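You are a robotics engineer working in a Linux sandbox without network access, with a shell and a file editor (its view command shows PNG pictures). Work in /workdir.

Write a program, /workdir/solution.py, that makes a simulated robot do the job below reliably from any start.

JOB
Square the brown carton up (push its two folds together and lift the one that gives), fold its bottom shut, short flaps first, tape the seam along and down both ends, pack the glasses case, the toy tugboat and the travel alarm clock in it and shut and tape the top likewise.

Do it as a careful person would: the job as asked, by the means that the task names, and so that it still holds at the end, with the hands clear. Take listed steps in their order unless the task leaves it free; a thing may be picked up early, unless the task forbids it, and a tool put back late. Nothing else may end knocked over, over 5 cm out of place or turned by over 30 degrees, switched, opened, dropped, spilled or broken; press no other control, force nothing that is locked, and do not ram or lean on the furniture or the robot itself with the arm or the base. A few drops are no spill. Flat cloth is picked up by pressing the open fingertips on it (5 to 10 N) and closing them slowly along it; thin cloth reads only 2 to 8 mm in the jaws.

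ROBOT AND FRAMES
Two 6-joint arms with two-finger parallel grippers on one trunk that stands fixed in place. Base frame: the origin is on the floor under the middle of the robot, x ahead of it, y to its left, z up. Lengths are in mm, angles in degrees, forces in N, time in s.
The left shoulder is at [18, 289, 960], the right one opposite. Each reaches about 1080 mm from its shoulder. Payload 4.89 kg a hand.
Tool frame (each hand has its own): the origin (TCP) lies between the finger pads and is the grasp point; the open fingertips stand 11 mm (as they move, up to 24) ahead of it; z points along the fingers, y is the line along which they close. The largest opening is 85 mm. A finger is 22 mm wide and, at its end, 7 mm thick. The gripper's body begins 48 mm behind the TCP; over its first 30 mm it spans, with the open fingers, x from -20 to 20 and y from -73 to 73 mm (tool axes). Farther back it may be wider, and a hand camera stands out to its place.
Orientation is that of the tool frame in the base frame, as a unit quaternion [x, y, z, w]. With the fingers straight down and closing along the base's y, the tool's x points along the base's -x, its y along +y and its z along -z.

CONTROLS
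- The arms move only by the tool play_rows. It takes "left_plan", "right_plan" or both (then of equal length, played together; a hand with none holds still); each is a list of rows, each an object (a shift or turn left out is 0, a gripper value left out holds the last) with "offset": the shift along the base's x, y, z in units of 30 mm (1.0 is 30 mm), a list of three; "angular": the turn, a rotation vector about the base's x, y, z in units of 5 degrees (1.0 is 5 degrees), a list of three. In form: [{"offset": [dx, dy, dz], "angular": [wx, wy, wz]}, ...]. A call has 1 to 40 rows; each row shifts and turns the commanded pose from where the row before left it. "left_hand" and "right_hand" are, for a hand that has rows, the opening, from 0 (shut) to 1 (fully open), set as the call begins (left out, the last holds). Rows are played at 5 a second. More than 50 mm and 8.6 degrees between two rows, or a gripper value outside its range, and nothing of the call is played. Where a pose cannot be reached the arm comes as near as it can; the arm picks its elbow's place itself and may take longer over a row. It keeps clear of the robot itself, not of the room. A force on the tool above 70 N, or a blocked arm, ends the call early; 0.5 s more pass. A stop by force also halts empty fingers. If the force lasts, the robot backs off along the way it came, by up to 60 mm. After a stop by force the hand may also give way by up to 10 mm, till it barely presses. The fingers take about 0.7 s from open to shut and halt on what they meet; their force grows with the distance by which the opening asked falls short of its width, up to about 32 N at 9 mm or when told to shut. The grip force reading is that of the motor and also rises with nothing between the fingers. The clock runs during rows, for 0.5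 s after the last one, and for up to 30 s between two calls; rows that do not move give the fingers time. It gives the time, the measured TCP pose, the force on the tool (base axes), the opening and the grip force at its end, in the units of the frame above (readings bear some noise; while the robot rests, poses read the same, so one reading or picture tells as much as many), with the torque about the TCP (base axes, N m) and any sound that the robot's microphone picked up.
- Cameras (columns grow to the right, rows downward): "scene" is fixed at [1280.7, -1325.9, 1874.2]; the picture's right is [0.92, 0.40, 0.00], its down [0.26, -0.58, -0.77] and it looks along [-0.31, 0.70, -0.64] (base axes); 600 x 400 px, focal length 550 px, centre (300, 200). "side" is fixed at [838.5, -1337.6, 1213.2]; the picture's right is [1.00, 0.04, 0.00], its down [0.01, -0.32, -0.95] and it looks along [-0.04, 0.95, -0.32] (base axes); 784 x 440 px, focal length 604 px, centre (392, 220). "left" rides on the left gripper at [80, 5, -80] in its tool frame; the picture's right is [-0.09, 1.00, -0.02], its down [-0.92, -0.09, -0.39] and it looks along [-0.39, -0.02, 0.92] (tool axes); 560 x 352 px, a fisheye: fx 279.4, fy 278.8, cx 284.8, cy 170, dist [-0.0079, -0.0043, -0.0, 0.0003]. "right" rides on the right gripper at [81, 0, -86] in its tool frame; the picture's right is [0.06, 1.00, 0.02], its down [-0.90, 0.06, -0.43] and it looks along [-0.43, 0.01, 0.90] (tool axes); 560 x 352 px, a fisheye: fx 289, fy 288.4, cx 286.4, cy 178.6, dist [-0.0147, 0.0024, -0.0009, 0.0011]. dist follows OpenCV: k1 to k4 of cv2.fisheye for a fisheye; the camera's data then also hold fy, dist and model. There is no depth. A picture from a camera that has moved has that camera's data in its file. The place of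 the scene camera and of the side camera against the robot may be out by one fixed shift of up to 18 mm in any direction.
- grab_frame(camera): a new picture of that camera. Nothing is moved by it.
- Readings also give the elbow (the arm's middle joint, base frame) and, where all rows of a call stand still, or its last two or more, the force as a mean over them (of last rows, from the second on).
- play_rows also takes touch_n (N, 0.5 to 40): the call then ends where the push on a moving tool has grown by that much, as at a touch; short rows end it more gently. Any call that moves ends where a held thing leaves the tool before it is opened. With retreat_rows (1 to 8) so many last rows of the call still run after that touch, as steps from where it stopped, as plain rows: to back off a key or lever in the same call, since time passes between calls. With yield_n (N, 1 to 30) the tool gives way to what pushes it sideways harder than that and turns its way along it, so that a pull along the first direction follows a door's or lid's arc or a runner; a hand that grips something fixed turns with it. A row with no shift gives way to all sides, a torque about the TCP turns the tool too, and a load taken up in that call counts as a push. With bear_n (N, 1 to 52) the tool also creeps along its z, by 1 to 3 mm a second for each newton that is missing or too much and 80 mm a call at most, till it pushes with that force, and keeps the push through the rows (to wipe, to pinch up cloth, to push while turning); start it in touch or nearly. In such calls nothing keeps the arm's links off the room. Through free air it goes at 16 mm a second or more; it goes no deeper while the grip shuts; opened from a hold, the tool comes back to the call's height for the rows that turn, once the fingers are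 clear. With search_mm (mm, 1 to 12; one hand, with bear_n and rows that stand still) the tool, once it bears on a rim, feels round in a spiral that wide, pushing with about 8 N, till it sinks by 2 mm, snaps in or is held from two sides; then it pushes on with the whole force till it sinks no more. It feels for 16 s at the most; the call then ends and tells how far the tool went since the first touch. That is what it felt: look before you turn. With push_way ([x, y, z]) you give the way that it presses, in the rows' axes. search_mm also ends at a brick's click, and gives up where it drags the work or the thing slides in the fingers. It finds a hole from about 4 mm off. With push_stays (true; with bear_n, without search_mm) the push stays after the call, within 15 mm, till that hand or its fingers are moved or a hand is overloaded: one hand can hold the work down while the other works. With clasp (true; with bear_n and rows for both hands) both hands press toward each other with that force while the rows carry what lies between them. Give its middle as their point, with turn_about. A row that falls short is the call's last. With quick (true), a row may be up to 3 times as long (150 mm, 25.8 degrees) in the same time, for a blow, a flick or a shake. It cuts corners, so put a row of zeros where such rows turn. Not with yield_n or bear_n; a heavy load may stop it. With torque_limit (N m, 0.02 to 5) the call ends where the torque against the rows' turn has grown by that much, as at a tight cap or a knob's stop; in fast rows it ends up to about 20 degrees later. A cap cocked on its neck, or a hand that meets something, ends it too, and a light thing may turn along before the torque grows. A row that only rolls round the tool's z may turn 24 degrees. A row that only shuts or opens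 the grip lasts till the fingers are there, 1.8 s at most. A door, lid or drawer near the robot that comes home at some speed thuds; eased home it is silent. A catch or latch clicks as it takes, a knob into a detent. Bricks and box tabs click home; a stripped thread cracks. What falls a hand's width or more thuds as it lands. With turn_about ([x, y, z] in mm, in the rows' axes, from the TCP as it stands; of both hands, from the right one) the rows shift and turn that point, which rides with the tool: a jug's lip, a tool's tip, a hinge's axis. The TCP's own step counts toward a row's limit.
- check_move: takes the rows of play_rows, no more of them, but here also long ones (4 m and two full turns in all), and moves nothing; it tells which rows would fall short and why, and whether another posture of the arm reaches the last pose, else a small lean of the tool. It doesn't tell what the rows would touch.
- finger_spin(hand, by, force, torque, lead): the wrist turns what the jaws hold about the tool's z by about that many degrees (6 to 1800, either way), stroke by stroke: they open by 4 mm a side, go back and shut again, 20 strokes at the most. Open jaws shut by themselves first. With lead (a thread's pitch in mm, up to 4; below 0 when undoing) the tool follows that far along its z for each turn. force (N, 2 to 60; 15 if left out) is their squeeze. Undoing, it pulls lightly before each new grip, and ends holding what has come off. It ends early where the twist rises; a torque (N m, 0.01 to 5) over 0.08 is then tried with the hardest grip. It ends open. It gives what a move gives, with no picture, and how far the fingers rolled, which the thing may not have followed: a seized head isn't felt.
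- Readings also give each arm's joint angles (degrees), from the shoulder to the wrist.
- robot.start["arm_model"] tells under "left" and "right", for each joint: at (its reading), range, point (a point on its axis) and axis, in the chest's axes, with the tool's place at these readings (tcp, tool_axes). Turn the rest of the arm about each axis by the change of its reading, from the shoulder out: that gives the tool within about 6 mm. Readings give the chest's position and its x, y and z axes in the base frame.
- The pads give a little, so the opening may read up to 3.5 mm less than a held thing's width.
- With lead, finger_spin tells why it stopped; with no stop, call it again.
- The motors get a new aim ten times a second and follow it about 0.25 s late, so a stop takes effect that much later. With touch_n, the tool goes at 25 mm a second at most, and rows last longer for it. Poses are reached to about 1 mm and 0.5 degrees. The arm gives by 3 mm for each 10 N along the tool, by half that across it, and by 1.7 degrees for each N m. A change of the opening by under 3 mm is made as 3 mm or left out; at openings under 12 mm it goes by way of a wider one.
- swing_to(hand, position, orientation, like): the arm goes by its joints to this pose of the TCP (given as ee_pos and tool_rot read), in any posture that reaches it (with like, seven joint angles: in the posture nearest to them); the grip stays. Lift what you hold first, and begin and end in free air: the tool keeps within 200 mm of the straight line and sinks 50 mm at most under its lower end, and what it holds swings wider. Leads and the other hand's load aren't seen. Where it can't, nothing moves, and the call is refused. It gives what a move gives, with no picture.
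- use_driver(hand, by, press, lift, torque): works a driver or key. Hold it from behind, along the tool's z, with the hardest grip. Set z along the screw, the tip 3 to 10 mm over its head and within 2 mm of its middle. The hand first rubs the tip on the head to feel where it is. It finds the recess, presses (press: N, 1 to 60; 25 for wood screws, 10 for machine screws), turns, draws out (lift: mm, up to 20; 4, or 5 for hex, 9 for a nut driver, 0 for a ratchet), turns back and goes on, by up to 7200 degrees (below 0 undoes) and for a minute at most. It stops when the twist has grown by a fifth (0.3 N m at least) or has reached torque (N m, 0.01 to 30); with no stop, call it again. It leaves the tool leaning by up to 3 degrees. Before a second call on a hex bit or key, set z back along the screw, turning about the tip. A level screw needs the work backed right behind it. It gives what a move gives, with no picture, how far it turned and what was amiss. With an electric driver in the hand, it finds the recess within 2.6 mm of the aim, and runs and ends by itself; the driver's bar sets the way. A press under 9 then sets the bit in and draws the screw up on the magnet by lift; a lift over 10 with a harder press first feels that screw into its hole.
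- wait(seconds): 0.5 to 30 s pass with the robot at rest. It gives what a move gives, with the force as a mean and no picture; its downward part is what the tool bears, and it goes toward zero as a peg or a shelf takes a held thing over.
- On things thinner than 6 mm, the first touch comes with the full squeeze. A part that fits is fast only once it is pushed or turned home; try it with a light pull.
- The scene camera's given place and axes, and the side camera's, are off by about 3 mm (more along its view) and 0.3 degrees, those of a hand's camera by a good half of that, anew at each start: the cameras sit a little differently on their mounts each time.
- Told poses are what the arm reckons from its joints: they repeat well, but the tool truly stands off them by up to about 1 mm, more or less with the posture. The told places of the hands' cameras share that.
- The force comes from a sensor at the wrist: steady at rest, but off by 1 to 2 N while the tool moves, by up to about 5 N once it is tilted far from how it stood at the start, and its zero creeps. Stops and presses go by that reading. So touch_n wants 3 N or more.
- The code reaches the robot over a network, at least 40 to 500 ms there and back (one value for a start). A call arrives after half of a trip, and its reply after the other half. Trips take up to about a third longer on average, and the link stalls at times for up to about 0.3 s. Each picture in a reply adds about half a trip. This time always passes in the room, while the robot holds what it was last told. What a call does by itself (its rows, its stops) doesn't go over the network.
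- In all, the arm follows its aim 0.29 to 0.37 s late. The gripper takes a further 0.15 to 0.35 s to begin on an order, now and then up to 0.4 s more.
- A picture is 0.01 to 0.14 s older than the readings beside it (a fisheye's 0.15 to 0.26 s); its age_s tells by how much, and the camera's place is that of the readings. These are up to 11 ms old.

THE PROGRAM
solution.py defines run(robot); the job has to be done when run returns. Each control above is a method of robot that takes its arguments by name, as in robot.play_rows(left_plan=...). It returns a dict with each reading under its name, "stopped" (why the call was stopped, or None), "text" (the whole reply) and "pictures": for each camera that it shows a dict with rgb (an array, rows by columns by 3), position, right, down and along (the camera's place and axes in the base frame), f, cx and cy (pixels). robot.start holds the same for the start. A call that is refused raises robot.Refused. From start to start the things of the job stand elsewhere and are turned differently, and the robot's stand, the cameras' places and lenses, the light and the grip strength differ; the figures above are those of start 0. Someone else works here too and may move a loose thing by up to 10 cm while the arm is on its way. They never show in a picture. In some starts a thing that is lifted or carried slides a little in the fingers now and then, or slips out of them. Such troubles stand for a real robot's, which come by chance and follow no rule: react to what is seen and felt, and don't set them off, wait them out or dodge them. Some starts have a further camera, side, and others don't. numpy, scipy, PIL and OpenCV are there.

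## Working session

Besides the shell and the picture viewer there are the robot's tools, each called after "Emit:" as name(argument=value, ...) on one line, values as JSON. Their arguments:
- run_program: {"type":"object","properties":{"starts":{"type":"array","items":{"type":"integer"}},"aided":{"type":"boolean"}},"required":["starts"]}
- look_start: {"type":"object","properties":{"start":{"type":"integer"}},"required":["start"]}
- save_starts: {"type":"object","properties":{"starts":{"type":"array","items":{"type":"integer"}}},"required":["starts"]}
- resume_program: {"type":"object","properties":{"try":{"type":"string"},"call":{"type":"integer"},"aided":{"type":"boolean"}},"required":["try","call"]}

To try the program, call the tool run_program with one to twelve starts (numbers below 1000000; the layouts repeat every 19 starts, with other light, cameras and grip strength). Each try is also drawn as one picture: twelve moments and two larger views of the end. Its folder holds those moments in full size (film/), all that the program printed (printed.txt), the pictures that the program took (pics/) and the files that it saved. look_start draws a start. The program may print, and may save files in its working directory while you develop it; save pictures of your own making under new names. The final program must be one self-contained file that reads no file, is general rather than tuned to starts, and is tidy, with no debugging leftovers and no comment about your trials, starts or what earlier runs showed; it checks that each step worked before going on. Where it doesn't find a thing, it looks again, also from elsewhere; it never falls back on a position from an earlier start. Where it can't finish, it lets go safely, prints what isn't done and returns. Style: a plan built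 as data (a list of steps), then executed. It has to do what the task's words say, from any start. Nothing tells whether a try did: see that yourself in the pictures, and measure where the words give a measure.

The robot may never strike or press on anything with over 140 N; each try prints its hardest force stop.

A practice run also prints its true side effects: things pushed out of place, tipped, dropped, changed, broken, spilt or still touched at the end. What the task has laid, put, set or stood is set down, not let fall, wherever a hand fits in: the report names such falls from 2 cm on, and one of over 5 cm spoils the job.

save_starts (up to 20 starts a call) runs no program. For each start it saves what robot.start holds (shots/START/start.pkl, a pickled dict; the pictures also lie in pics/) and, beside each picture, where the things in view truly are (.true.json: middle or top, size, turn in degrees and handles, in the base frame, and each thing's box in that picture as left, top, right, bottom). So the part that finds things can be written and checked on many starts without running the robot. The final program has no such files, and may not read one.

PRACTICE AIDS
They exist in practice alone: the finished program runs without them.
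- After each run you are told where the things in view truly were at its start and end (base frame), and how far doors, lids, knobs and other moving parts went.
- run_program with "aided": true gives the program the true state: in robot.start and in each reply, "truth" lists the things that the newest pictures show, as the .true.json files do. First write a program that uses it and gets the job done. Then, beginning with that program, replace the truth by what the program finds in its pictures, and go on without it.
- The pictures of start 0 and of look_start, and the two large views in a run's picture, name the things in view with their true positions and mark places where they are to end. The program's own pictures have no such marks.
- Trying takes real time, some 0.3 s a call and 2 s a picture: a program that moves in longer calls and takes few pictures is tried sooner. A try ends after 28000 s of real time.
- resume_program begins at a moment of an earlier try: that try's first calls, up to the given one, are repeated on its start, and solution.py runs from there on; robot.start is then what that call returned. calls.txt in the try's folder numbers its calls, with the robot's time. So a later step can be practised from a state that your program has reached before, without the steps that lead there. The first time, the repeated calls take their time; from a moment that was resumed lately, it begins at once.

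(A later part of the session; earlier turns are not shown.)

```bash
cd /workdir && cat src/d_vision.py src/g_bench.py
```

```text
# ---------------------------------------------------------------- seeing

AHEAD = (700, 0)


def prism(outline, low, high):
    return np.array([(x, y, z) for x, y in outline for z in (low, high)], float)


def block(*spans):
    return np.array(list(itertools.product(*spans)), float)


def circle(x, y, radius):
    return [(x + radius * cos(a), y + radius * sin(a)) for a in range(0, 360, 20)]


def corners(box):
    return apply(box[0], block(*[(-h, h) for h in box[1]]))


class Sight:
    """A hand camera's picture, cast onto a rectangle of a plane and divided into cells."""

    def __init__(self, shot, plane, half, cell=2.0):
        picture, (centres, radii) = shot
        self.plane, self.half, self.cell = plane, np.array(half[:2], float), cell
        self.eye = apply(inv(plane), picture['position'])
        u, v = np.meshgrid(*[np.arange(-h, h, cell, dtype=np.float32) for h in self.half])
        self.points = apply(plane, np.stack([u, v, 0 * u], -1))
        rays = self.points - picture['position']
        rays /= np.linalg.norm(rays, axis=-1, keepdims=True)
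        x, y, z = (rays @ picture[axis] for axis in ('right', 'down', 'along'))
        angle = np.arctan2(np.hypot(x, y), z)
        scale = angle * np.polyval([*picture['dist'][::-1], 1], angle ** 2) / (np.hypot(x, y) + 1e-9)
        column = np.float32(picture['cx'] - 0.5 + picture['f'] * scale * x)
        row = np.float32(picture['cy'] - 0.5 + picture['fy'] * scale * y)
        height, width = picture['rgb'].shape[:2]
        self.seen = (angle < 0.93) & (column > 1) & (column < width - 2) & (row > 1) & (row < height - 2)
        self.colour = np.log(cv2.remap(np.float32(picture['rgb']), column, row, cv2.INTER_LINEAR) + 4)
        toward = centres - picture['position']
        tangent = (toward ** 2).sum(-1) - radii ** 2
        behind = (rays[::3, ::3] @ toward[tangent > 0].T > np.sqrt(tangent[tangent > 0])).any(-1)
        self.seen &= cv2.resize(np.uint8(behind), self.seen.shape[::-1]) == 0

    def cast(self, points):
        """Outline, in cells, of a convex body as it appears on the plane."""
        local = apply(inv(self.plane), points) - self.eye
        flat = self.eye[:2] + local[:, :2] * (self.eye[2] / np.maximum(-local[:, 2:], 20))
        return cv2.convexHull(np.float32((flat + self.half) / self.cell))[:, 0]

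    def covered(self, bodies):
        mask = np.zeros(self.seen.shape, np.uint8)
        for body in bodies:
            cv2.fillConvexPoly(mask, np.int32(self.cast(body).round()), 1)
        return mask > 0

    def balance(self, where=True):
        """Takes the table's grey, as it appears in `where`, for neutral."""
        dull = self.seen & where & (np.ptp(self.colour, axis=-1) < 0.33)
        if dull.sum() > 200:
            grey = np.median(self.colour[dull], 0)
            near = dull & (np.ptp(self.colour - grey, axis=-1) < 0.12) & (np.abs(self.colour - grey)[..., 1] < 0.35)
            self.colour = self.colour - (np.median(self.colour[near], 0) if near.any() else grey)
        return self

    def shows(self, tint):
        """For each cell, from -1 (surely not of this tint) over 0 (unseen, or white) to 1 (surely so)."""
        r, g, b = np.moveaxis(self.colour, -1, 0)
        white = np.minimum(b - 0.35, 0.25 - np.abs(r - b))
        margin = {'blue': lambda: b - r - 0.22,
                  'red': lambda: np.minimum(r - 2 * g + b - 0.15, r - g - 0.33),
                  'yellow': lambda: np.minimum(g - b - 0.25, 2 * g - r - b - 0.2),
                  'brown': lambda: np.minimum(r - b - 0.2, 0.5 - r + g),
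                  'white': lambda: white,
                  'light': lambda: np.maximum(r, g) - 0.35,
                  'grey': lambda: np.minimum(2 * (0.12 - np.ptp(self.colour, axis=-1)), 0.3 - g)}[tint]()
        return np.float32(np.clip(margin / 0.1, np.clip(white / 0.1, -1, 0), 1) * self.seen)


def enclosed(sums, outline):
    """Sum of a map within a polygon, from the map's running sums along its rows."""
    edges = np.roll(outline, -1, 0) - outline
    along = outline[:, None] + edges[:, None] * np.linspace(0.0125, 0.9875, 40, dtype=np.float32)[:, None]
    values = cv2.remap(sums, np.minimum(along[..., 0] - 0.5, sums.shape[1] - 1), along[..., 1], cv2.INTER_LINEAR)
    return float(values.mean(1) @ edges[:, 1])


def fit(sights, tint, bodies, guesses):
    """Moves convex bodies over the plane until they cover their tint best. Returns the pose and how well it fits."""
    def pose_of(p):
        return sights[0].plane @ placed(p[0], p[1], 0, math.degrees(p[2] / size))

    def cost(p):
        there = [apply(pose_of(p), body) for body in bodies]
        return -sum(enclosed(table, sight.cast(body)) for sight, table in zip(sights, sums) for body in there)

    def descend(p, reach, within):
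        simplex = np.vstack([p, p + reach * np.eye(3)])
        return minimize(cost, p, method='Nelder-Mead', options={'initial_simplex': simplex, 'xatol': within, 'fatol': 1e9}).x

    size = np.abs(np.vstack(bodies)[:, :2]).max()
    sums = [np.cumsum(sight.shows(tint), 1) for sight in sights]
    starts = sorted((np.array([x, y, math.radians(yaw) * size]) for x, y, yaw in guesses), key=cost)[:4]
    pose = pose_of(descend(min((descend(p, size / 5, 2) for p in starts), key=cost), 3, 0.1))
    return pose, likeness(sights, tint, bodies, pose)


def likeness(sights, tint, bodies, pose):
    """From 0 to 1: how much of the bodies' outline is seen, with their tint within it and none without."""
    inside, outside, rim = [], [], 0
    for sight in sights:
        values = sight.shows(tint)
        mask, brush = np.uint8(sight.covered([apply(pose, body) for body in bodies])), np.ones((3, 3), np.uint8)
        inner = cv2.erode(mask, brush) > cv2.erode(mask, brush, iterations=3)
        outer = cv2.dilate(mask, brush, iterations=5) > cv2.dilate(mask, brush, iterations=2)
        inside += list(values[inner & (values != 0)] > 0)
        outside += list(values[outer & sight.seen] <= 0)
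        rim = max(rim, np.count_nonzero(values[inner]) / max(inner.sum(), 1))
    return np.mean(inside or 0) * np.mean(outside or 0) * math.sqrt(rim)


def doubt(sights, tint, bodies):
    """From -1 to 1: how much better bodies would cover their tint if they lay a finger's width aside, or nowhere."""
    def gain(others):
        changes = np.concatenate([(values * (sight.covered(others) * 1 - mask)).ravel()
                                  for sight, values, mask in zip(sights, maps, masks)])
        return changes.sum() / (np.abs(changes).sum() + 60)

    maps, masks = [sight.shows(tint) for sight in sights], [sight.covered(bodies) for sight in sights]
    return max([gain([])] + [gain([body + (x, y, 0) for body in bodies]) for x, y in circle(0, 0, 18)[::2]])


def search(sights, tint, bodies):
    """Tries the bodies on each patch of their tint that has about the right size; returns the best fit."""
    points = np.vstack(bodies)
    middle = (points.min(0) + points.max(0)) / 2
    footprint = sum(cv2.contourArea(cv2.convexHull(np.float32(body[:, :2]))) for body in bodies)
    spots = []
    for sight in sights:
        solid = cv2.morphologyEx(np.uint8(sight.shows(tint) > 0), cv2.MORPH_OPEN, np.ones((3, 3), np.uint8))
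        _, _, stats, centres = cv2.connectedComponentsWithStats(solid)
        for area, centre in zip(stats[1:, 4] * sight.cell ** 2, centres[1:] * sight.cell - sight.half):
            spot = centre + (sight.eye[:2] - centre) * middle[2] / sight.eye[2]
            if 0.15 < area / footprint < 6 and all(np.linalg.norm(spot - other) > 25 for other in spots):
                spots.append(spot)
    fits = [fit(sights, tint, bodies, [(*(spot - apply(turn(Z, yaw), middle)[:2]), yaw) for yaw in range(0, 360, 20)])
            for spot in spots]
    return max(fits, key=lambda found: found[1], default=(None, 0))


def table_level(shots):
    """Height of the level plane on which two pictures agree best."""
    def agreement(z):
        sights = [Sight(shot, frame((*AHEAD, z)), (300, 400), 5) for shot in shots]
        one, two = (np.tanh(30 * (cv2.GaussianBlur(sight.colour, (0, 0), 1) - cv2.GaussianBlur(sight.colour, (0, 0), 2)).sum(-1))
                    for sight in sights)
        both = cv2.erode(np.uint8(sights[0].seen & sights[1].seen), np.ones((9, 9), np.uint8)) > 0
        return (one * two)[both].sum() / math.sqrt((one ** 2)[both].sum() * (two ** 2)[both].sum() + 1e-9)

    rough = max(range(620, 840, 15), key=agreement)
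    return float(max(range(rough - 10, rough + 11, 2), key=agreement))


def table_outline(shots, level):
    """Pose and half sizes of the rectangle that holds the table's grey and has sharp edges."""
    def best_run(values):
        sums = np.concatenate([[0], np.cumsum(values)])
        end = int(np.argmax(sums - np.minimum.accumulate(sums)))
        return slice(int(np.argmin(sums[:end + 1])), end)

    def sharpest(grey, sharp, at, inward):
        return max(((sharp[k] @ (grey[k + 3 * inward] > 0), k) for k in range(at - 5 * inward, at + 28 * inward, inward)
                    if 3 <= k < 397), default=(0, at))

    def rectangle(yaw):
        grey, sharp = (cv2.warpAffine(m, cv2.getRotationMatrix2D((200, 200), yaw, 1), (400, 400)) for m in (votes, edges))
        rows = slice(170, 230)
        for _ in range(4):
            columns = best_run(grey[rows].sum(0))
            rows = best_run(grey[:, columns].sum(1))
        strength, sides = np.array([sharpest(grey[rows].T, sharp[rows].T, columns.start, 1),
                                    sharpest(grey[:, columns], sharp[:, columns], rows.start, 1),
                                    sharpest(grey[rows].T, sharp[rows].T, columns.stop, -1),
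                                    sharpest(grey[:, columns], sharp[:, columns], rows.stop, -1)]).T
        low, high = (sides.reshape(2, 2) - 200) * 5
        score = grey[rows, columns].sum() + 3 * strength.sum()
        return score, plane @ turn(Z, yaw) @ frame((*(low + high) / 2, 0)), (high - low) / 2

    plane = frame((*AHEAD, level))
    sights = [Sight(shot, plane, (1000, 1000), 5) for shot in shots]
    for sight in sights:
        sight.seen &= ~sight.covered([corners(BODY[0])])
        sight.balance(np.linalg.norm(sight.points[..., :2] - AHEAD, axis=-1) < 250)
    agreed, seen = sum(sight.shows('grey') > 0 for sight in sights), sum(sight.seen * 1 for sight in sights)
    votes = np.float32(np.where(agreed > 0.6 * seen, np.minimum(seen, 2) / 2, np.where(seen > 0, -0.4, -0.05)))
    edges = np.float32(sum(np.tanh(8 * np.sqrt(np.square(np.gradient(sight.colour, axis=(0, 1))).sum((0, 3)))) * sight.seen
                           for sight in sights))
    return max((rectangle(yaw) for yaw in np.arange(0, 90, 0.5)), key=lambda found: found[0])[1:]


# ---------------------------------------------------------------- finding the things

class Bench(Arms):
    """The arms together with what they have found out about the table and the things on it."""

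    def __init__(self, robot):
        super().__init__(robot)
        self.top = self.half = None
        self.places, self.shapes, self.mounts = {}, dict(SHAPES), {}

    def note(self, name, pose, shape=None):
        self.places[name], self.shapes[name] = pose, shape or self.shapes[name]
        self.things[name] = box_around(pose, self.shapes[name].bounds)
        if name == LEAFLET:
            self.things[name] = box_around(pose @ frame((0, -96, 0)) @ turn(X, -24), ((-210, 210), (0, 170), (0, 295)))

    def shot(self, hand):
        picture = self.robot.grab_frame(camera=hand)['pictures'][hand]
        axes = Rotation.from_matrix(np.column_stack([picture[axis] for axis in ('right', 'down', 'along')])).as_matrix()
        self.mounts[hand] = inv(self.pose(hand)) @ frame(picture['position'], axes)
        return picture, tuple(map(np.concatenate, zip(*[self.balls(each) for each in HANDS])))

    def sight(self, shot, without):
        """The table as a picture shows it, without some of the known things."""
        sight = Sight(shot, self.top, self.half, 1.5)
        sight.seen &= ~sight.covered([corners(BODY[0])])
        sight.seen &= ~sight.covered([apply(self.places[name], body * 1.04) for name in without
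                                      for body in self.shapes[name].bodies + [TAPE_ROLL] * (name == GUN)])
        return sight.balance()

    def others(self, name):
        return [other for other in self.places if other != name and other in self.things]

    def on_table(self, points):
        """How far points lie within the table's edges."""
        return (self.half - np.abs(apply(inv(self.top), points)[..., :2])).min(-1)

    def rest(self, *hands):
        for hand in hands:
            if distance(self.aim[hand], lookout(hand))[0] > 5:
                self.travel(hand, lookout(hand))

    def make_way(self, hand, pose):
        """Takes the other arm aside if it is near to where a hand is to go."""
        if mutual_gap(self.balls(hand, joints_for(hand, pose)), self.balls(OTHER[hand])) < 60:
            self.rest(OTHER[hand])

    def overview(self):
        """Pictures of the whole table, taken by both hands from high up."""
        shots = []
        for ahead, lean in ((150, 15), (0, -10)):
            self.play({hand: lookout(hand, ahead, lean) for hand in HANDS}, rest=3, grips=dict.fromkeys(HANDS, STROKE))
            shots += [self.shot(hand) for hand in HANDS]
        return shots

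    def look(self, box, margin=25, side=None):
        """Takes a camera to where it sees all of a box, from above or else from one side, and takes a picture."""
        points, views = corners(box), []
        target = points.mean(0)
        for hand in HANDS:
            home, tilts = (shoulder(hand) - target, (0, 15, 30, 45, 55)) if side is None else (side, (45, 55))
            poses, costs = [], []
            for tilt, around, roll in itertools.product(tilts, range(-50, 51, 25), range(0, 360, 30)):
                toward = apply(turn(Z, around), unit(home * (1, 1, 0)))
                camera = tool_at(target, leaning(toward, tilt), toward) @ turn(Z, roll)
                local = apply(inv(camera), points)
                back = max(((np.abs(local[:, :2]) + margin) / (0.9, 0.42) - local[:, 2:]).max(), 250)
                poses.append(camera @ frame(-Z * back) @ turn(X, -9) @ inv(self.mounts[hand]))
                costs.append(tilt + back / 10 + abs(around) / 5)
            q = joints_for(hand, np.array(poses))
            for k in np.flatnonzero(joint_room(q) > 6):
                views.append((costs[k] + 0.1 * np.abs(q[k] - self.joints(hand)).max(), hand, poses[k], q[k]))
        for _, hand, pose, q in sorted(views, key=lambda view: view[0]):
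            balls = self.balls(hand, q, STROKE)
            if min(own_gap(balls), self.room_gap(balls)) > 25:
                if box_gap(self.balls(OTHER[hand]), box) < 150:
                    self.rest(OTHER[hand])
                self.make_way(hand, pose)
                self.travel(hand, pose, STROKE)
                return self.shot(hand)
        raise Trouble('no camera gets the view that is needed')

    def tape_seen(self, top):
        """For the seam and for each end of the carton, the share of its due length on which tape shows."""
        def share(shot, face, length):
            sight = Sight(shot, face, (length / 2, 60), 1)
            warmth = cv2.blur(sight.colour[..., 0] - sight.colour[..., 2], (5, 1))
            middle, sides = np.median(warmth[48:72], 0), np.median(np.vstack([warmth[:24], warmth[-24:]]), 0)
            print('   ', (100 * (middle - sides))[::int(length / 10)].round().astype(int))  # DEBUG
            return np.mean(middle - sides > 0.12)

        place, shares = self.places[CARTON], []
        for end in (place, place @ turn(Z, 180)):
            shot = self.look(box_around(end, ((40, HALF_LENGTH), (-60, 60), (top - 70, top))), side=end[:3, 0])
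            shares += [share(shot, end @ frame((55, 0, top)), 110),
                       share(shot, end @ frame((HALF_LENGTH, 0, top - 25)) @ turn(Y, 90), 40)]
        return shares

    def recognise(self, name, sights):
        """Where the sights show a thing, and how well. The carton's ends are told apart by its label, or by memory."""
        shape = self.shapes[name]
        pose, quality = search(sights, shape.tint, shape.bodies)
        if name != CARTON or not quality:
            return pose, quality
        middle = frame(np.mean(shape.bounds, 1))
        ways = [pose, pose @ middle @ turn(Z, 180) @ inv(middle)]
        if shape is not FLAT:
            return min(ways, key=lambda way: distance(way, self.places[name])[1]), quality
        return max(ways, key=lambda way: sum(sight.shows('white')[sight.covered([apply(way, LABEL)])].clip(0).sum()
                                             for sight in sights)), quality

    def locate(self, name):
        """Finds a thing anew: where it was, then around there, then anywhere on the table."""
        misses = 0
        for _ in range(6):
            shot = self.look(self.things[name], 25 + 0.3 * self.things[name][1][2] + 60 * (misses % 2))
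            pose, quality = self.recognise(name, [self.sight(shot, self.others(name))])
            print('  locate', name, pose is not None and (pose[:3, 3].round(), round(yaw_of(pose), 1)), round(quality, 2))  # DEBUG
            if quality > 0.55:
                shift = distance(self.places[name], pose)[0]
                self.note(name, pose)
                if shift < 40:
                    return pose
            else:
                misses += 1
                if misses % 2 == 0:
                    self.rest(*HANDS)
                    self.find_all(self.overview())
        raise Trouble('the %s is not to be seen as it should be' % name)

    def find_all(self, shots):
        """Looks for every thing in the pictures; returns the names of those it did not find."""
        found = []
        for name in self.shapes:
            pose, quality = self.recognise(name, [self.sight(shot, found) for shot in shots])
            if quality > 0.35:
                self.note(name, pose)
                found.append(name)
        return [name for name in self.shapes if name not in found]

    def feel_table(self):
        """Touches a free spot of the table with shut fingers, for its exact height."""
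        spots = np.array([(x, y, self.table) for x in range(400, 850, 25) for y in range(-400, 401, 25)], float)
        free = np.min([box_gap((spots[:, None], np.zeros(1)), box) for box in self.things.values()] + [self.on_table(spots)], 0)
        spot = spots[np.argmax(np.minimum(free, 110) - 0.1 * np.linalg.norm(spots[:, :2] - AHEAD, axis=1))]
        hand = 'left' if spot[1] > 0 else 'right'
        self.travel(hand, tool_at(spot + 25 * Z, Z, -X, (0, 0, fingertip(0))), 0)
        if not self.shift({hand: -100 * Z}, step=3, touch_n=4):
            raise Trouble('the table is not where it seems to be')
        self.shift({hand: 6 * Z}, rest=3)
        self.press({hand: -Z}, 5, 3.3, self.forces())
        self.table = self.pose(hand)[2, 3] - fingertip(0)
        self.shift({hand: 60 * Z})
        self.rest(hand)

    def find_table(self, shots):
        self.top, self.half = table_outline(shots, self.table)
        if self.half[0] < self.half[1]:
            self.top, self.half = self.top @ turn(Z, 90), self.half[::-1]
        missing = self.find_all(shots)
        marker = self.places[LEAFLET][:3, 3] if LEAFLET in self.places else 2 * self.top[:3, 3]
        side = np.sign(apply(inv(self.top), marker)[1])
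        self.things['wall'] = (self.top @ frame((0, side * (self.half[1] + 200), 0)), np.array([2500, 200, 2000]))
        return missing


def lookout(hand, ahead=0, lean=-10):
    return tool_at((520 + ahead, 230 if hand == 'left' else -400, 1250), leaning(-X, lean), -X)
```

```bash
cd /workdir && cat src/h_worker.py; sed -n 1,200p src/i_steps.py
```

```text
# ---------------------------------------------------------------- judging and making manoeuvres

AMPLE = 25.0


def postures(places, moves):
    """Runs through a manoeuvre in many frames at once; yields hand, joints, riding spheres and whether it flew there."""
    opening, load = dict.fromkeys(HANDS, STROKE), dict.fromkeys(HANDS, NOTHING)
    for kind, ways, options in moves:
        for hand in [options['hand']] if 'hand' in options else ways:
            opening[hand] = options.get('opening', options.get('width', opening[hand]))
            load[hand] = NOTHING if kind == 'release' else options.get('load', load[hand])
        for moment in list(zip(*ways.values()))[::-3][::-1]:
            yield kind == 'fly', {hand: (joints_for(hand, places @ pose), np.vstack([hand_balls(opening[hand]), load[hand]]))
                                  for hand, pose in zip(ways, moment)}


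def reach_room(places, moves):
    """For each frame, the degrees left to the joints' limits all through a manoeuvre."""
    room, last = np.full(len(places), AMPLE), {}
    for flown, moment in postures(places, moves):
        for hand, (q, _) in moment.items():
            jump = 0 if flown else np.nan_to_num(np.abs(q - last[hand]).max(-1))
            room, last[hand] = np.min([room, joint_room(q), 100 - jump + 0 * room], 0), q
    return room


class Worker(Bench):
    """Makes manoeuvres. Each kind of move is a method that takes the hands' ways in the base frame."""

    def __init__(self, robot):
        super().__init__(robot)
        self.offset, self.zero = {}, self.forces()

    def room(self, places, moves, skip, body=None):
        """For each frame, the least room (mm or degrees) that the arms have in a manoeuvre around `body`."""
        room = reach_room(places, moves)
        kept, balls = room > 0, {}
        for _, moment in postures(places[kept], moves) if kept.any() else ():
            balls.update({hand: arm_balls(hand, *posture) for hand, posture in moment.items()})
            gaps = [room[kept]] + ([mutual_gap(*balls.values())] if len(balls) == 2 else [])
            for hand in moment:
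                centres, radii = part(balls[hand], LINKS)
                gaps += [own_gap(balls[hand]), (centres[..., 2] - radii).min(-1) - self.table]
                gaps += [box_gap(part(balls[hand], MOVING), box) for name, box in self.things.items() if name not in skip]
                if body:
                    local = (centres - places[kept, None, :3, 3]) @ places[kept, :3, :3]
                    gaps.append(box_gap((local, radii), box_around(np.eye(4), body.bounds)))
            room[kept] = np.min(gaps, 0)
        return room

    def best(self, place, variants, skip, body=None, least=0):
        """The first variant of a manoeuvre that has ample room in one frame, or else the one with most room."""
        chosen = None
        for moves in variants:
            room = self.room(place[None], moves, skip, body)[0] if least < AMPLE else least
            if room > least:
                chosen, least = moves, room
        if chosen is None:
            raise Trouble('the arms have no room for this')
        return chosen

    def perform(self, place, moves):
        moves = within(place, moves)
        hand, (pose,) = next(item for each in moves for item in each.ways.items())
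        self.make_way(hand, pose)
        self.sounds, self.offset = [], dict.fromkeys(HANDS, 0 * Z)
        for kind, ways, options in moves:
            if kind == 'fly':
                self.offset.update(dict.fromkeys(ways, 0 * Z))
            getattr(self, kind)({hand: [moved(pose, self.offset[hand]) for pose in way] for hand, way in ways.items()}, **options)
            trace(self, place, kind, ways)  # DEBUG

    def fly(self, ways, opening=None):
        for hand, (pose,) in ways.items():
            self.travel(hand, pose, opening)
        self.wait(0.5)
        self.zero.update({hand: self.force(hand) for hand in ways})

    def glide(self, ways, step=20):
        self.play(ways, step, rest=3)

    def feel(self, ways, force, stiffness, step=10):
        """Goes toward the last pose as far as it takes to push with that force; later poses are shifted alike."""
        zero = self.forces()
        self.glide({hand: way[:-1] for hand, way in ways.items()}, step)
        self.press({hand: unit((way[-1] - way[-2])[:3, 3]) for hand, way in ways.items()}, force, stiffness, zero)
        for hand, way in ways.items():
            self.offset[hand] = self.offset[hand] + (self.aim[hand] - way[-1])[:3, 3]

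    def creep(self, ways, force=6):
        if self.play(ways, 5, rest=3, touch_n=force):
            raise Trouble('something is in the way of the %s hand' % ' or the '.join(ways))

    def land(self, ways):
        (hand, (pose,)), = ways.items()
        self.creep({hand: moved(pose, 15 * Z)}, 12)
        if not self.play({hand: moved(pose, -15 * Z)}, 1.2, touch_n=4):
            raise Trouble('the %s hand finds nothing to set its load on' % hand)

    def dwell(self, _, seconds, bearing=()):
        self.wait(seconds)
        for hand in bearing:
            if np.linalg.norm(self.force(hand) - self.zero[hand]) < 1:
                raise Trouble('the %s hand has missed its flap' % hand)

    def hear(self, _, sound):
        if sound not in ' '.join(self.sounds):
            raise Trouble('the tape was not heard to ' + sound)

    def take(self, _, hand, width, load):
        self.grip(hand, 0)
        self.hold(_, hand, width, load)

    def hold(self, _, hand, width, load):
        if abs(self.opening(hand) - width) > 8:
            raise Trouble('the %s hand does not hold what it should' % hand)
        self.load[hand] = load

    def release(self, _, hand, opening):
        self.load[hand] = NOTHING
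        self.grip(hand, opening)

    def verify(self, _, name, hands):
        """Makes sure, from where the hands hover, that a thing still is where it was seen."""
        sights = [self.sight(self.shot(hand), self.others(name)) for hand in hands]
        shape = self.shapes[name]
        print('  verify %s %.2f' % (name, doubt(sights, shape.tint, [apply(self.places[name], body) for body in shape.bodies])))  # DEBUG
        if doubt(sights, shape.tint, [apply(self.places[name], body) for body in shape.bodies]) > 0.3:
            raise Trouble('the %s has moved' % name)


# ---------------------------------------------------------------- laying out the work

LOOSE = (CARTON,) + GOODS
LYING, UPENDED, UPRIGHT = 77.0, HALF_HEIGHT + FLAP, HALF_HEIGHT
AREA = 75.0


def squared_at(flat):
    """The frame of the squared carton, with its x toward the right hand, and the roll that brings its bottom up."""
    reverse = lifter_at(flat) == 'left'
    return flat @ placed(-75, 0, 0, 180 * reverse), 90 if reverse else -90


def lifter_at(flat):
    return 'right' if flat[1, 0] < 0 else 'left'


def ground(place, moves, shape):
    """The part of the table that a manoeuvre on the carton needs for itself, as a box."""
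    points = [block(*shape.bounds)]
    for _, moment in postures(place[None], moves):
        for hand, posture in moment.items():
            (centres,), radii = part(arm_balls(hand, *posture), MOVING)
            local = apply(inv(place), centres)
            low = local[:, 2] - radii < AREA
            points += [local[low] + side * radii[low, None] for side in (-1, 1)]
    return box_around(place, card(*points).bounds)


class Planner(Worker):
    """Chooses where on the table the work is done, and brings the things to where the arms can handle them."""

    def __init__(self, robot):
        super().__init__(robot)
        self.work_spot = self.flat_spot = self.held = None
        self.reserved, self.lane = [], []

    def spots(self, bounds, pitch, yaws, margin):
        """Frames all over the table in which a thing lies well within its edges."""
        grid = apply(self.top, block(*[np.arange(-h, h, pitch) for h in self.half], [0]))
        grid = grid[np.linalg.norm(grid[:, :2], axis=1) < 1150]
        places = np.array([frame(point) for point in grid])[:, None] @ np.array([turn(Z, yaw) for yaw in yaws])
        places = places.reshape(-1, 4, 4)
        return places[self.on_table(spread(places, block(*bounds))).min(-1) > margin]

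    def strain(self, places, needs, skip):
        """For each frame, how cramped the arms are by a list of needs, each met by any of its variants."""
        strain = np.zeros(len(places))
        for variants, body in needs:
            kept = np.isfinite(strain)
            room = np.max([self.room(places[kept], moves, skip, body) for moves in variants], 0)
            strain[kept] += np.where(room > 0, np.exp(-room / 8), np.inf)
        return strain

    def clearance(self, name, places, boxes):
        """How far a thing in each of these frames is from all the boxes."""
        balls = self.shapes[name].balls
        return np.min([box_gap((spread(places, balls[:, :3]), balls[:, 3]), box) for box in boxes], 0)

    def choose_spots(self):
        tall = standing(UPENDED, 0)
        turns = [([turning(hand, *heights, -90, *clasp) for clasp in CLASPS], tall)
                 for hand in HANDS for heights in ((UPENDED, LYING), (LYING, UPRIGHT))]
        needs = [need for middle in (UPENDED, UPRIGHT) for need in (
            ([folding_short(middle)], standing(middle, 0)),
            ([taping(middle, grip, *weight) for grip in GRIPS[GUN] for weight in WEIGHTS], standing(middle, 90)),
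            ([folding_long(middle, *fold) for fold in FOLDS], standing(middle, 0)))]
        packs = [([packing(name, hand, GRIPS[name][0]) for hand in HANDS], None) for name in GOODS]
        places = self.spots(tall.bounds, 20, range(-70, -15, 5), 45)
        places = places[np.linalg.norm(places[:, :2, 3] - (600, 0), axis=1) < 200]
        strain = self.strain(places, needs + turns + packs, LOOSE) + np.exp((100 - self.on_table(places[:, :3, 3])) / 30)
        if not np.isfinite(strain).any():
            raise Trouble('no spot of the table suits both arms')
        self.work_spot = places[np.argmin(strain)]
        print('  work', self.work_spot[:3, 3].round(), round(yaw_of(self.work_spot)), round(strain.min(), 2))  # DEBUG
        self.reserved = [ground(self.work_spot, self.best(self.work_spot, variants, LOOSE, body), lying(UPENDED, UPENDED))
                         for variants, body in needs + turns]
        self.choose_flat_spot()

    def choose_flat_spot(self):
        """Finds a spot for squaring the carton to which it can be slid, and reserves that and the way there."""
        start, places = self.places[CARTON], self.spots(FLAT.bounds, 30, range(-180, 180, 10), -20)
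        places = places[np.linalg.norm(places[:, :2, 3] - self.work_spot[:2, 3], axis=1) < 250]
        cost = np.array([distance(start, place)[1] / 300 + distance(squared_at(place)[0], self.work_spot)[0] / 600 for place in places])
        for hand in HANDS:
            own = np.array([lifter_at(place) == hand for place in places])
            cost[own] += self.strain(places[own], [([squaring(hand)], None)], LOOSE)
        fixed = [box for name, box in self.things.items() if name not in LOOSE]
        for k in np.argsort(cost)[:np.isfinite(cost).sum()]:
            way = self.slideway(start, places[k], fixed)
            try:
                self.clasp_for(squared_at(places[k])[0], LYING, UPENDED, squared_at(places[k])[1], LOOSE, 10)
                self.slide_for(way, LOOSE)
            except Trouble:
                continue
            self.flat_spot = places[k]
            print('  flat', self.flat_spot[:3, 3].round(), round(yaw_of(self.flat_spot)), round(cost[k], 2))  # DEBUG
            self.reserved += [ground(places[k], squaring(lifter_at(places[k])), FLAT)]
            self.lane = [box_around(place, [*FLAT.bounds[:2], (0, AREA)]) for place in way[1:]]
            return
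        raise Trouble('the carton cannot be brought to where both arms reach it')

    def slideway(self, start, goal, boxes):
        """Poses through which the flat carton slides from start to goal past the boxes, or None."""
        share = np.linspace(0, 1, 11)
        for late in (1, 2, 4):
            way = np.array([frame((goal - start)[:3, 3] * (1 - (1 - t) ** late)) @ start @ turn(Z, yaw_of(inv(start) @ goal) * t ** late)
                            for t in share])
            clear = self.clearance(CARTON, way, boxes)
            if np.all(clear >= np.minimum(clear[0] - 4 + 40 * share, 15)):
                return list(way)
        return None

    def slide_for(self, way, skip):
        if way is None:
            raise Trouble('something is in the way of the carton')
        touches = [placed(x, 0, 7, yaw) @ tool_at(0 * Z, leaning(X, lean), X, (11 * (lean > 0), 0, 11))
                   for lean in (0, 30) for x in (0, -80, 80) for yaw in range(0, 360, 90)]
        return self.best(way[0], [dragging(CARTON, hand, touch, STROKE, 7, [inv(way[0]) @ place for place in way[1:]])
                                  for touch in touches for hand in HANDS], skip)

    def clasp_for(self, place, before, after, degrees, skip, least=0):
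        goal = inv(place) @ self.work_spot
        return together(*[self.best(place, [turning(hand, before, after, degrees, *clasp, goal) for clasp in CLASPS],
                                    skip, None, least) for hand in HANDS])

    def is_handy(self, name):
        """Whether a thing lies out of the way of the work, and so that it can be taken as its use requires."""
        place = self.places[name][None]
        return self.clearance(name, place, self.reserved + self.lane)[0] > 5 and self.strain(place, [(takings(name), None)], [name])[0] < 0.5

    def park(self, name):
        """Carries a thing to a handy place. Returns False if no hand can do so from where it lies."""
        start, places = self.places[name], self.spots(self.shapes[name].bounds, 30, range(0, 360, 30), 25)
        clear = np.minimum(self.clearance(name, places, self.reserved + self.lane) - 12,
                           self.clearance(name, places, [box for other, box in self.things.items() if other != name]) - 25)
        places, clear = places[clear > 0], clear[clear > 0]
        cost = self.strain(places, [(takings(name), None)], [name]) + 0.5 * np.exp(-clear / 15)
        cost += [distance(start, place)[0] / 1000 + distance(start, place)[1] / 1000 for place in places]
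        places, cost, options = places[np.argsort(cost)[:400]], np.sort(cost)[:400], []
        for hand, grip in itertools.product(HANDS, CARRYING[name]):
            room = self.room(start[None], picking(name, hand, grip), [name])[0]
            if room > 0 and len(places):
                total = cost + 2 * np.exp(-room / 8) + self.strain(places, [([putting(name, hand, grip)], None)], [name])
                options += [(total.min(), hand, grip, places[np.argmin(total)])] * int(np.isfinite(total).any())
        if not options:
            return False
        _, hand, grip, place = min(options, key=lambda option: option[0])
        print('  park', name, hand, place[:3, 3].round(), round(yaw_of(place)), round(_, 2))  # DEBUG
        self.pick(name, hand, grip)
        self.put(name, hand, grip, place)
        return True

    def pick(self, name, hand, grip):
        self.held = name, hand, grip
        self.perform(self.places[name], picking(name, hand, grip))
        del self.things[name]

    def put(self, name, hand, grip, place):
        self.perform(place, putting(name, hand, grip))
        self.note(name, place)
        self.held = None

    def draw_gun(self):
        """Presses a fingertip on the gun, on its handle if that can be reached, and draws it nearer."""
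        place = self.places[GUN]
        hand = min(HANDS, key=lambda each: np.linalg.norm(shoulder(each) - place[:3, 3]))
        home = unit(apply(inv(place), shoulder(hand)) * (1, 1, 0))
        boxes = [box for name, box in self.things.items() if name != GUN]
        for point in ((-138, -16, 47), (38, 10, 58), (38, 10, 55) + 26 * home, (38, 10, 55) + 38 * home):
            pulls = [frame(length * apply(turn(Z, yaw), home)) for length in (130, 70) for yaw in sorted(range(-75, 76, 15), key=abs)]
            pulls = [pull for pull in pulls if self.on_table(apply(place @ pull, point)) > 60
                     and self.clearance(GUN, (place @ pull)[None], boxes)[0] > 20]
            touches = [tool_at(point, leaning(apply(turn(Z, yaw), home), lean), Z, (-9, 0, 22))
                       for lean in range(36, 70, 4) for yaw in range(-30, 31, 10)]
            try:
                moves = self.best(place, [dragging(GUN, hand, touch, 0, 19, pulls[:1]) for touch in touches if pulls], [GUN])
            except Trouble:
                continue
            self.perform(place, moves)
            self.note(GUN, place @ pulls[0])
            return
        raise Trouble('the tape gun lies out of reach')


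def takings(name):
    return [picking(name, hand, grip) for hand in (['right'] if name == GUN else HANDS) for grip in GRIPS[name]]


# ---------------------------------------------------------------- the steps of the job

class Packer(Planner):

    def survey(self):
        self.shift(dict.fromkeys(HANDS, 80 * Z))
        shots = self.overview()
        self.table = table_level(shots[2:])
        self.find_table(shots)
```

```bash
cd /workdir && sed -n 200,340p src/i_steps.py; cat dev/dbg.py dev/r.py mk.sh res.py kine.sh dev/kine.py dev/off.py
```

```text
        self.find_table(shots)
        self.feel_table()
        missing = set(self.find_table(shots)) - {LEAFLET}
        if missing:
            raise Trouble('not found: ' + ', '.join(sorted(missing)))

    def clear_spots(self):
        for _ in range(3):
            for name in GOODS:
                if not self.is_handy(name):
                    self.locate(name)
                    self.park(name)
        if not all(map(self.is_handy, GOODS)):
            raise Trouble('the things to be packed cannot be put aside')

    def slide_carton(self):
        for _ in range(4):
            place = self.locate(CARTON)
            length, angle = distance(place, self.flat_spot)
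            if length < 15 and angle < 4:
                self.lane = []
                return
            way = self.slideway(place, self.flat_spot, [box for name, box in self.things.items() if name != CARTON])
            self.perform(place, self.slide_for(way, [CARTON]))
            self.note(CARTON, self.flat_spot)
        raise Trouble('the carton does not slide')

    def fetch_gun(self):
        for _ in range(7):
            self.locate(GUN)
            if self.is_handy(GUN):
                return
            if not self.park(GUN):
                self.draw_gun()
        raise Trouble('the tape gun does not come within reach')

    def square(self):
        flat = self.places[CARTON]
        self.perform(flat, self.best(flat, [squaring(lifter_at(flat))], [CARTON]))
        place, self.roll = squared_at(flat)
        self.note(CARTON, place, lying(UPENDED, UPENDED))
        self.locate(CARTON)

    def roll_over(self, before, after, shape):
        place = self.places[CARTON]
        self.perform(place, self.clasp_for(place, before, after, self.roll if after == UPENDED else -90, [CARTON]))
        self.note(CARTON, self.work_spot, shape)
        self.locate(CARTON)

    def settled(self, middle):
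        """The carton's place, after it has been brought back to the work spot if it strayed."""
        length, angle = distance(self.places[CARTON], self.work_spot)
        if length > 25 or angle > 8:
            self.perform(self.places[CARTON], self.clasp_for(self.places[CARTON], middle, middle, 0, [CARTON]))
            self.note(CARTON, self.work_spot)
            self.locate(CARTON)
        return self.places[CARTON]

    def fold_short(self, middle):
        place = self.settled(middle)
        self.perform(place, self.best(place, [folding_short(middle)], [CARTON]))

    def fold_long(self, middle):
        place = self.settled(middle)
        self.perform(place, self.best(place, [folding_long(middle, *fold) for fold in FOLDS], [CARTON], standing(middle, 0)))
        self.note(CARTON, place, standing(middle, 45))
        self.locate(CARTON)

    def tape(self, middle):
        place, rest, shut = self.settled(middle), self.locate(GUN), standing(middle, 90)

        def strain(grip):
            return (self.strain(rest[None], [([picking(GUN, 'right', grip)], None)], [GUN])
                    + self.strain(place[None], [([taping(middle, grip, *weight) for weight in WEIGHTS], shut)], [CARTON, GUN]))

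        grip = min(GRIPS[GUN], key=strain)
        moves = self.best(place, [taping(middle, grip, *weight) for weight in WEIGHTS], [CARTON, GUN], shut)
        self.pick(GUN, 'right', grip)
        self.perform(place, moves)
        self.note(CARTON, place, shut)
        self.put(GUN, 'right', grip, rest)
        self.locate(CARTON)

    def pack(self, name):
        place, rest = self.settled(UPRIGHT), self.locate(name)

        def strain(choice):
            return (self.strain(rest[None], [([picking(name, *choice)], None)], [name])
                    + self.strain(place[None], [([packing(name, *choice)], None)], [CARTON, name]))

        hand, grip = min(itertools.product(HANDS, GRIPS[name]), key=strain)
        self.pick(name, hand, grip)
        self.perform(place, packing(name, hand, grip))
        del self.shapes[name]
        self.held = None
        self.locate(CARTON)

    def let_go(self):
        """Draws both hands back, and lays what one of them still holds where it was taken from."""
        for hand in HANDS:
            if self.room_gap(self.balls(hand)) < 15:
                self.shift({hand: -25 * self.aim[hand][:3, 2]}, step=10)
            for _ in range(5):
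                if self.room_gap(self.balls(hand)) < 15:
                    self.shift({hand: 45 * Z}, step=15)
        if self.held:
            (name, hand, grip), self.held = self.held, None
            if len(self.load[hand]) and abs(self.opening(hand) - grip_width(name)) < 8:
                self.put(name, hand, grip, self.places[name])
            else:
                self.load[hand] = NOTHING
                self.note(name, self.places[name])
        self.rest(*HANDS)


PLAN = [
    ('find the table and the things on it', Packer.survey),
    ('choose where to work', Packer.choose_spots),
    ('put aside what is in the way', Packer.clear_spots),
    ('slide the carton within reach of both hands', Packer.slide_carton),
    ('bring the tape gun within reach', Packer.fetch_gun),
    ('square the carton up', Packer.square),
    ('turn its bottom up', Packer.roll_over, LYING, UPENDED, standing(UPENDED, 0)),
    ('fold the short bottom flaps', Packer.fold_short, UPENDED),
    ('fold the long bottom flaps', Packer.fold_long, UPENDED),
    ('tape the bottom', Packer.tape, UPENDED),
    ('lay the carton on its side', Packer.roll_over, UPENDED, LYING, lying(UPENDED, HALF_HEIGHT)),
    ('stand it on its bottom', Packer.roll_over, LYING, UPRIGHT, standing(UPRIGHT, 0)),
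    ('pack the glasses case', Packer.pack, CASE),
    ('pack the toy tugboat', Packer.pack, BOAT),
    ('pack the alarm clock', Packer.pack, CLOCK),
    ('fold the short top flaps', Packer.fold_short, UPRIGHT),
    ('fold the long top flaps', Packer.fold_long, UPRIGHT),
    ('tape the top', Packer.tape, UPRIGHT),
    ('take the hands clear', Packer.rest, *HANDS)]


import pickle, base64, builtins
LOG=open('log.txt','w')
def print(*a): builtins.print(*a,file=LOG,flush=True)
def truth(a,cam='scene'):
    t=a.robot.grab_frame(camera=cam).get('truth')
    if isinstance(t,dict): t=t.get('things',t)
    return {x['name']:x for x in t or []}
def ang(a,keys='',cam='scene'):
    T=truth(a,cam); d={''.join(w[0] for w in n.split()[2:]):t['now'] for n,t in T.items() if 'now' in t}
    s=' '.join('%s=%s'%kv for kv in d.items())
    t=T.get('brown carton inside')
    return s+(' box %s %s'%(t['top'],t['yaw']) if t else '')
VERBOSE=[False]
def trace(a,place,kind,ways):
    if VERBOSE[0] and kind in('glide','feel','land','dwell','take'):
        print('   ',kind,' | '.join('%s F%s off%s o%.0f'%(h[0],(place[:3,:3].T@(a.force(h)-a.zero[h])).round(1).tolist(),(place[:3,:3].T@a.offset[h]).round(1).tolist() if kind=='feel' else '',a.opening(h)) for h in ways or HANDS).replace(', ',','),a.sounds[-1:] or '','t%.0f'%a.reply['time'])
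KEEP='aim load table things top half places shapes mounts work_spot flat_spot reserved lane roll'.split()
def dump(w,i):
    d={k:getattr(w,k) for k in KEEP if hasattr(w,k)}; d['shapes']={k:(None if v is SHAPES[k] else tuple(v)) for k,v in w.shapes.items()}
    pickle.dump(d,open('state%02d.pkl'%i,'wb'))
def restore(w,text):
    d=pickle.loads(base64.b64decode(text)); d['shapes']={k:(SHAPES[k] if v is None else Shape(*v)) for k,v in d['shapes'].items()}; w.__dict__.update(d)
def dev_run(robot,first=0,last=99,state=None,verbose=True):
    VERBOSE[0]=verbose; w=Packer(robot)
    if state: restore(w,state)
    for i,(text,step,*a) in enumerate(PLAN):
        if first<=i<=last:
            dump(w,i); print(i,text,'t%.1f'%w.reply['time'])
            for attempt in range(3):
                try:
                    if attempt: w.let_go(); w.locate(CARTON)
                    step(w,*a); break
                except Trouble as e:
                    print('TROUBLE',e); builtins.print('TROUBLE',i,e)
                    if i>4 or attempt==2: print(ang(w)); return
            if verbose and i>4: print('  ',ang(w))
def run(robot): dev_run(robot)
#!/bin/bash
# mk.sh dev/x.py ... : core + given files -> solution.py
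cd /workdir; cat src/[a-z]_*.py dev/dbg.py "$@" > solution.py
"""res.py RUN STEP [LAST]: builds solution.py that resumes RUN at plan step STEP; prints the call to resume from"""
import sys,glob,re,base64,os
run=sorted(glob.glob('/workdir/runs/%s*'%sys.argv[1]))[0]; i=int(sys.argv[2]); last=int((sys.argv[3:] or [99])[0])
t=float(re.findall(r'^%d .* t([\d.]+)$'%i,open(run+('/log.txt' if os.path.exists(run+'/log.txt') else '/printed.txt')).read(),re.M)[0])
call=max(int(l.split()[0]) for l in open(run+'/calls.txt') if float(l.split()[1])<=t+0.06)
open('/workdir/dev/r2.py','w').write("def run(robot): dev_run(robot,%d,%d,%r)\n"%(i,last,base64.b64encode(open(run+'/state%02d.pkl'%i,'rb').read())))
os.system('/workdir/mk.sh %s dev/r2.py'%os.environ.get('X','')); print(os.path.basename(run),call)
#!/bin/bash
cd /workdir; A=(${@:-$(seq 0 18)}); echo ${A[@]} | tr ' ' '\n' | OMP_NUM_THREADS=1 OPENBLAS_NUM_THREADS=1 xargs -P2 -n1 python3 dev/kine.py 2>&1 | sort -n
"""Kinematic run of the whole plan on a true layout (no pictures, no forces)."""
exec(open('/workdir/dev/off.py').read())
sys.path.insert(0,'/workdir/dev'); from fake import Fake
def trace(*a): pass
class K(Packer):
    def survey(s):
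        bench(s.n,s)
        for h in HANDS:
            p=s.robot.start['pictures'][h]; s.mounts[h]=inv(s.pose(h))@frame(p['position'],Rotation.from_matrix(np.column_stack([p[a] for a in('right','down','along')])).as_matrix())
        s.play({h:lookout(h) for h in HANDS})
    def shot(s,h): return None
    def sight(s,*a): return None
    def recognise(s,name,sights): return s.places[name],1
    def feel(s,ways,force,stiffness,step=10): s.glide(ways)
    def land(s,ways): s.glide(ways)
    def dwell(s,*a,**k): pass
    def hear(s,*a,**k): pass
    def verify(s,*a,**k): pass
    def take(s,_,hand,width,load): s.grip(hand,width); s.load[hand]=load
def px(p): return np.int32(np.stack([(750-p[...,1])*0.22,(1500-p[...,0])*0.22],-1))
def draw(w,first):
    im=np.full((300,390,3),255,'u1'); h=w.half
    def hull(pts): return cv2.convexHull(px(pts))
    cv2.fillConvexPoly(im,hull(apply(w.top,block((-h[0],h[0]),(-h[1],h[1]),[0]))),(215,215,215))
    for b in w.allres: cv2.fillConvexPoly(im,hull(corners(b)),(170,230,170))
    C={LEAFLET:(100,100,100),CARTON:(60,120,180),CASE:(200,60,0),BOAT:(0,0,200),CLOCK:(0,190,190),GUN:(0,100,255)}
    for n,c in C.items():
        for B in SHAPES[n].bodies:
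            cv2.polylines(im,[hull(apply(first[n],B))],True,c)
            cv2.fillConvexPoly(im,hull(apply(w.mid[n],B)),c)
    if w.work_spot is not None: cv2.polylines(im,[hull(apply(w.work_spot,standing(50,0).bodies[0]))],True,(0,0,0))
    cv2.putText(im,str(w.n),(3,16),0,0.6,(0,0,0),2); cv2.imwrite('/tmp/k%02d.png'%w.n,im)
import io,contextlib,os
for n in map(int,sys.argv[1:]):
    f=Fake(globals(),pickle.load(open('/workdir/shots/%d/start.pkl'%n,'rb'))); w=K(f); w.n=n; t=time.time(); out=io.StringIO(); res='ok'; w.allres=[]
    with contextlib.redirect_stdout(out):
        for i,(text,step,*a) in enumerate(PLAN):
            try: step=getattr(K,step.__name__); step(w,*a)
            except Trouble as e: res='FAIL %s: %s'%(text,e); break
            finally:
                if i==0: first=dict(w.places)
                if i==1: w.allres=list(w.reserved)+list(w.lane)
                if i<=4: w.mid=dict(w.places)
    draw(w,first)
    L=[l.strip() for l in out.getvalue().split('\n') if l and 'locate' not in l and 'arms gap' not in l]
    print(n,res,'sim %.0f cpu %.0f'%(f.t,time.time()-t),'; '.join(L).replace('.  ',' ').replace('. ',' ') if os.environ.get('V') else '',flush=True)
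"""offline helpers: load core, make a Bench without robot"""
import sys,glob,json,pickle,time
from PIL import Image
for f in sorted(glob.glob('/workdir/src/*.py')): exec(compile(open(f).read(),f,'exec'))
np.set_printoptions(suppress=True,precision=1,linewidth=160)
LAY=pickle.load(open('/workdir/data/layouts.pkl','rb'))
TN={LEAFLET:'leaflet',GUN:'red tape gun',CARTON:'brown carton',CASE:'glasses case',BOAT:'toy tugboat',CLOCK:'travel alarm clock'}
def pic(path):
    d=json.load(open(path[:-4]+'.json')); d={k:(np.array(v) if isinstance(v,list) else v) for k,v in d.items()}; d['rgb']=np.array(Image.open(path).convert('RGB')); return d
def noballs(): return (np.array([[0,0,-5000.]]),np.array([1.]))
def show(P): return '(%.0f,%.0f,%.0f) %.1f'%(*P[:3,3],yaw_of(P))
def bench(n,w=None):
    w=w or Worker.__new__(Worker); L=LAY[n]; w.top,w.half=L['table']; w.table=w.top[2,3]
    if w.half[0]<w.half[1]: w.top,w.half=w.top@turn(Z,90),w.half[::-1]
    w.things={}; w.places={}; w.shapes=dict(SHAPES)
    for k,t in TN.items():
        P=L[t]
        if k==CARTON: P=P@frame(75*X)
        if k==CLOCK: P=P@turn(Z,90)
        w.note(k,P)
    side=np.sign(apply(inv(w.top),w.places[LEAFLET][:3,3])[1])
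    w.things['wall']=(w.top@frame((0,side*(w.half[1]+200),0)),np.array([2500,200,2000]))
    return w
def explain(w,place,moves,skip,body=None,lim=15):
    balls={}
    for i,(fl,moment) in enumerate(postures(place[None],moves)):
        balls.update({h:arm_balls(h,*p) for h,p in moment.items()}); g={}
        if len(balls)==2:
            (a,ra),(b,rb)=balls['left'],balls['right']; d=np.linalg.norm(a[0][:,None]-b[0][None],axis=-1)-ra[:,None]-rb; d[:35]-=11; d[:,:35]-=11
            g['apart%s'%(tuple(int(x) for x in np.unravel_index(np.nan_to_num(d).argmin(),d.shape)),)]=d.min()
        for h in moment:
            q=moment[h][0][0]; jr=np.nan_to_num(np.minimum(q-LIMITS[:,0],LIMITS[:,1]-q),nan=-99); g[h[0]+'.q%d'%(jr.argmin()+1)]=jr.min()
            c,r=part(balls[h],LINKS); g[h[0]+'.own']=own_gap(balls[h])[0]; g[h[0]+'.table']=(c[0,:,2]-r).min()-w.table
            for n,b in w.things.items():
                if n not in skip: g[h[0]+'.'+n]=box_gap(part(balls[h],MOVING),b)[0]
            if body: g[h[0]+'.body']=box_gap((c,r),box_around(place,body.bounds))[0]
        s=' '.join('%s=%.0f'%kv for kv in g.items() if kv[1]<lim)
        if s: print('  ',i,'F' if fl else '',s)
```

```bash
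cd /workdir && ls runs | tail -5; R=$(ls -d runs/041*); sed -n '/^9 /,/^10 /p' $R/log.txt; sed -n '/^17 /,/^18 /p' $R/log.txt; ls $R $R/film | head -50
```

```text
038_start0
039_start0
040_start0
041_start0
042_start0
runs/041_start0:
calls.txt
film
film.png
pics
printed.txt
solution.py
state06.pkl
state07.pkl
state08.pkl
state09.pkl
state10.pkl
state11.pkl
state12.pkl
state13.pkl
state14.pkl
state15.pkl
state16.pkl
state17.pkl
state18.pkl

runs/041_start0/film:
00_0s.png
01_59s.png
02_113s.png
03_177s.png
04_257s.png
05_389s.png
06_525s.png
07_744s.png
08_856s.png
09_951s.png
10_1142s.png
11_1164s.pngsed: can't read runs/041_start0/log.txt: No such file or directory
sed: can't read runs/041_start0/log.txt: No such file or directory
```

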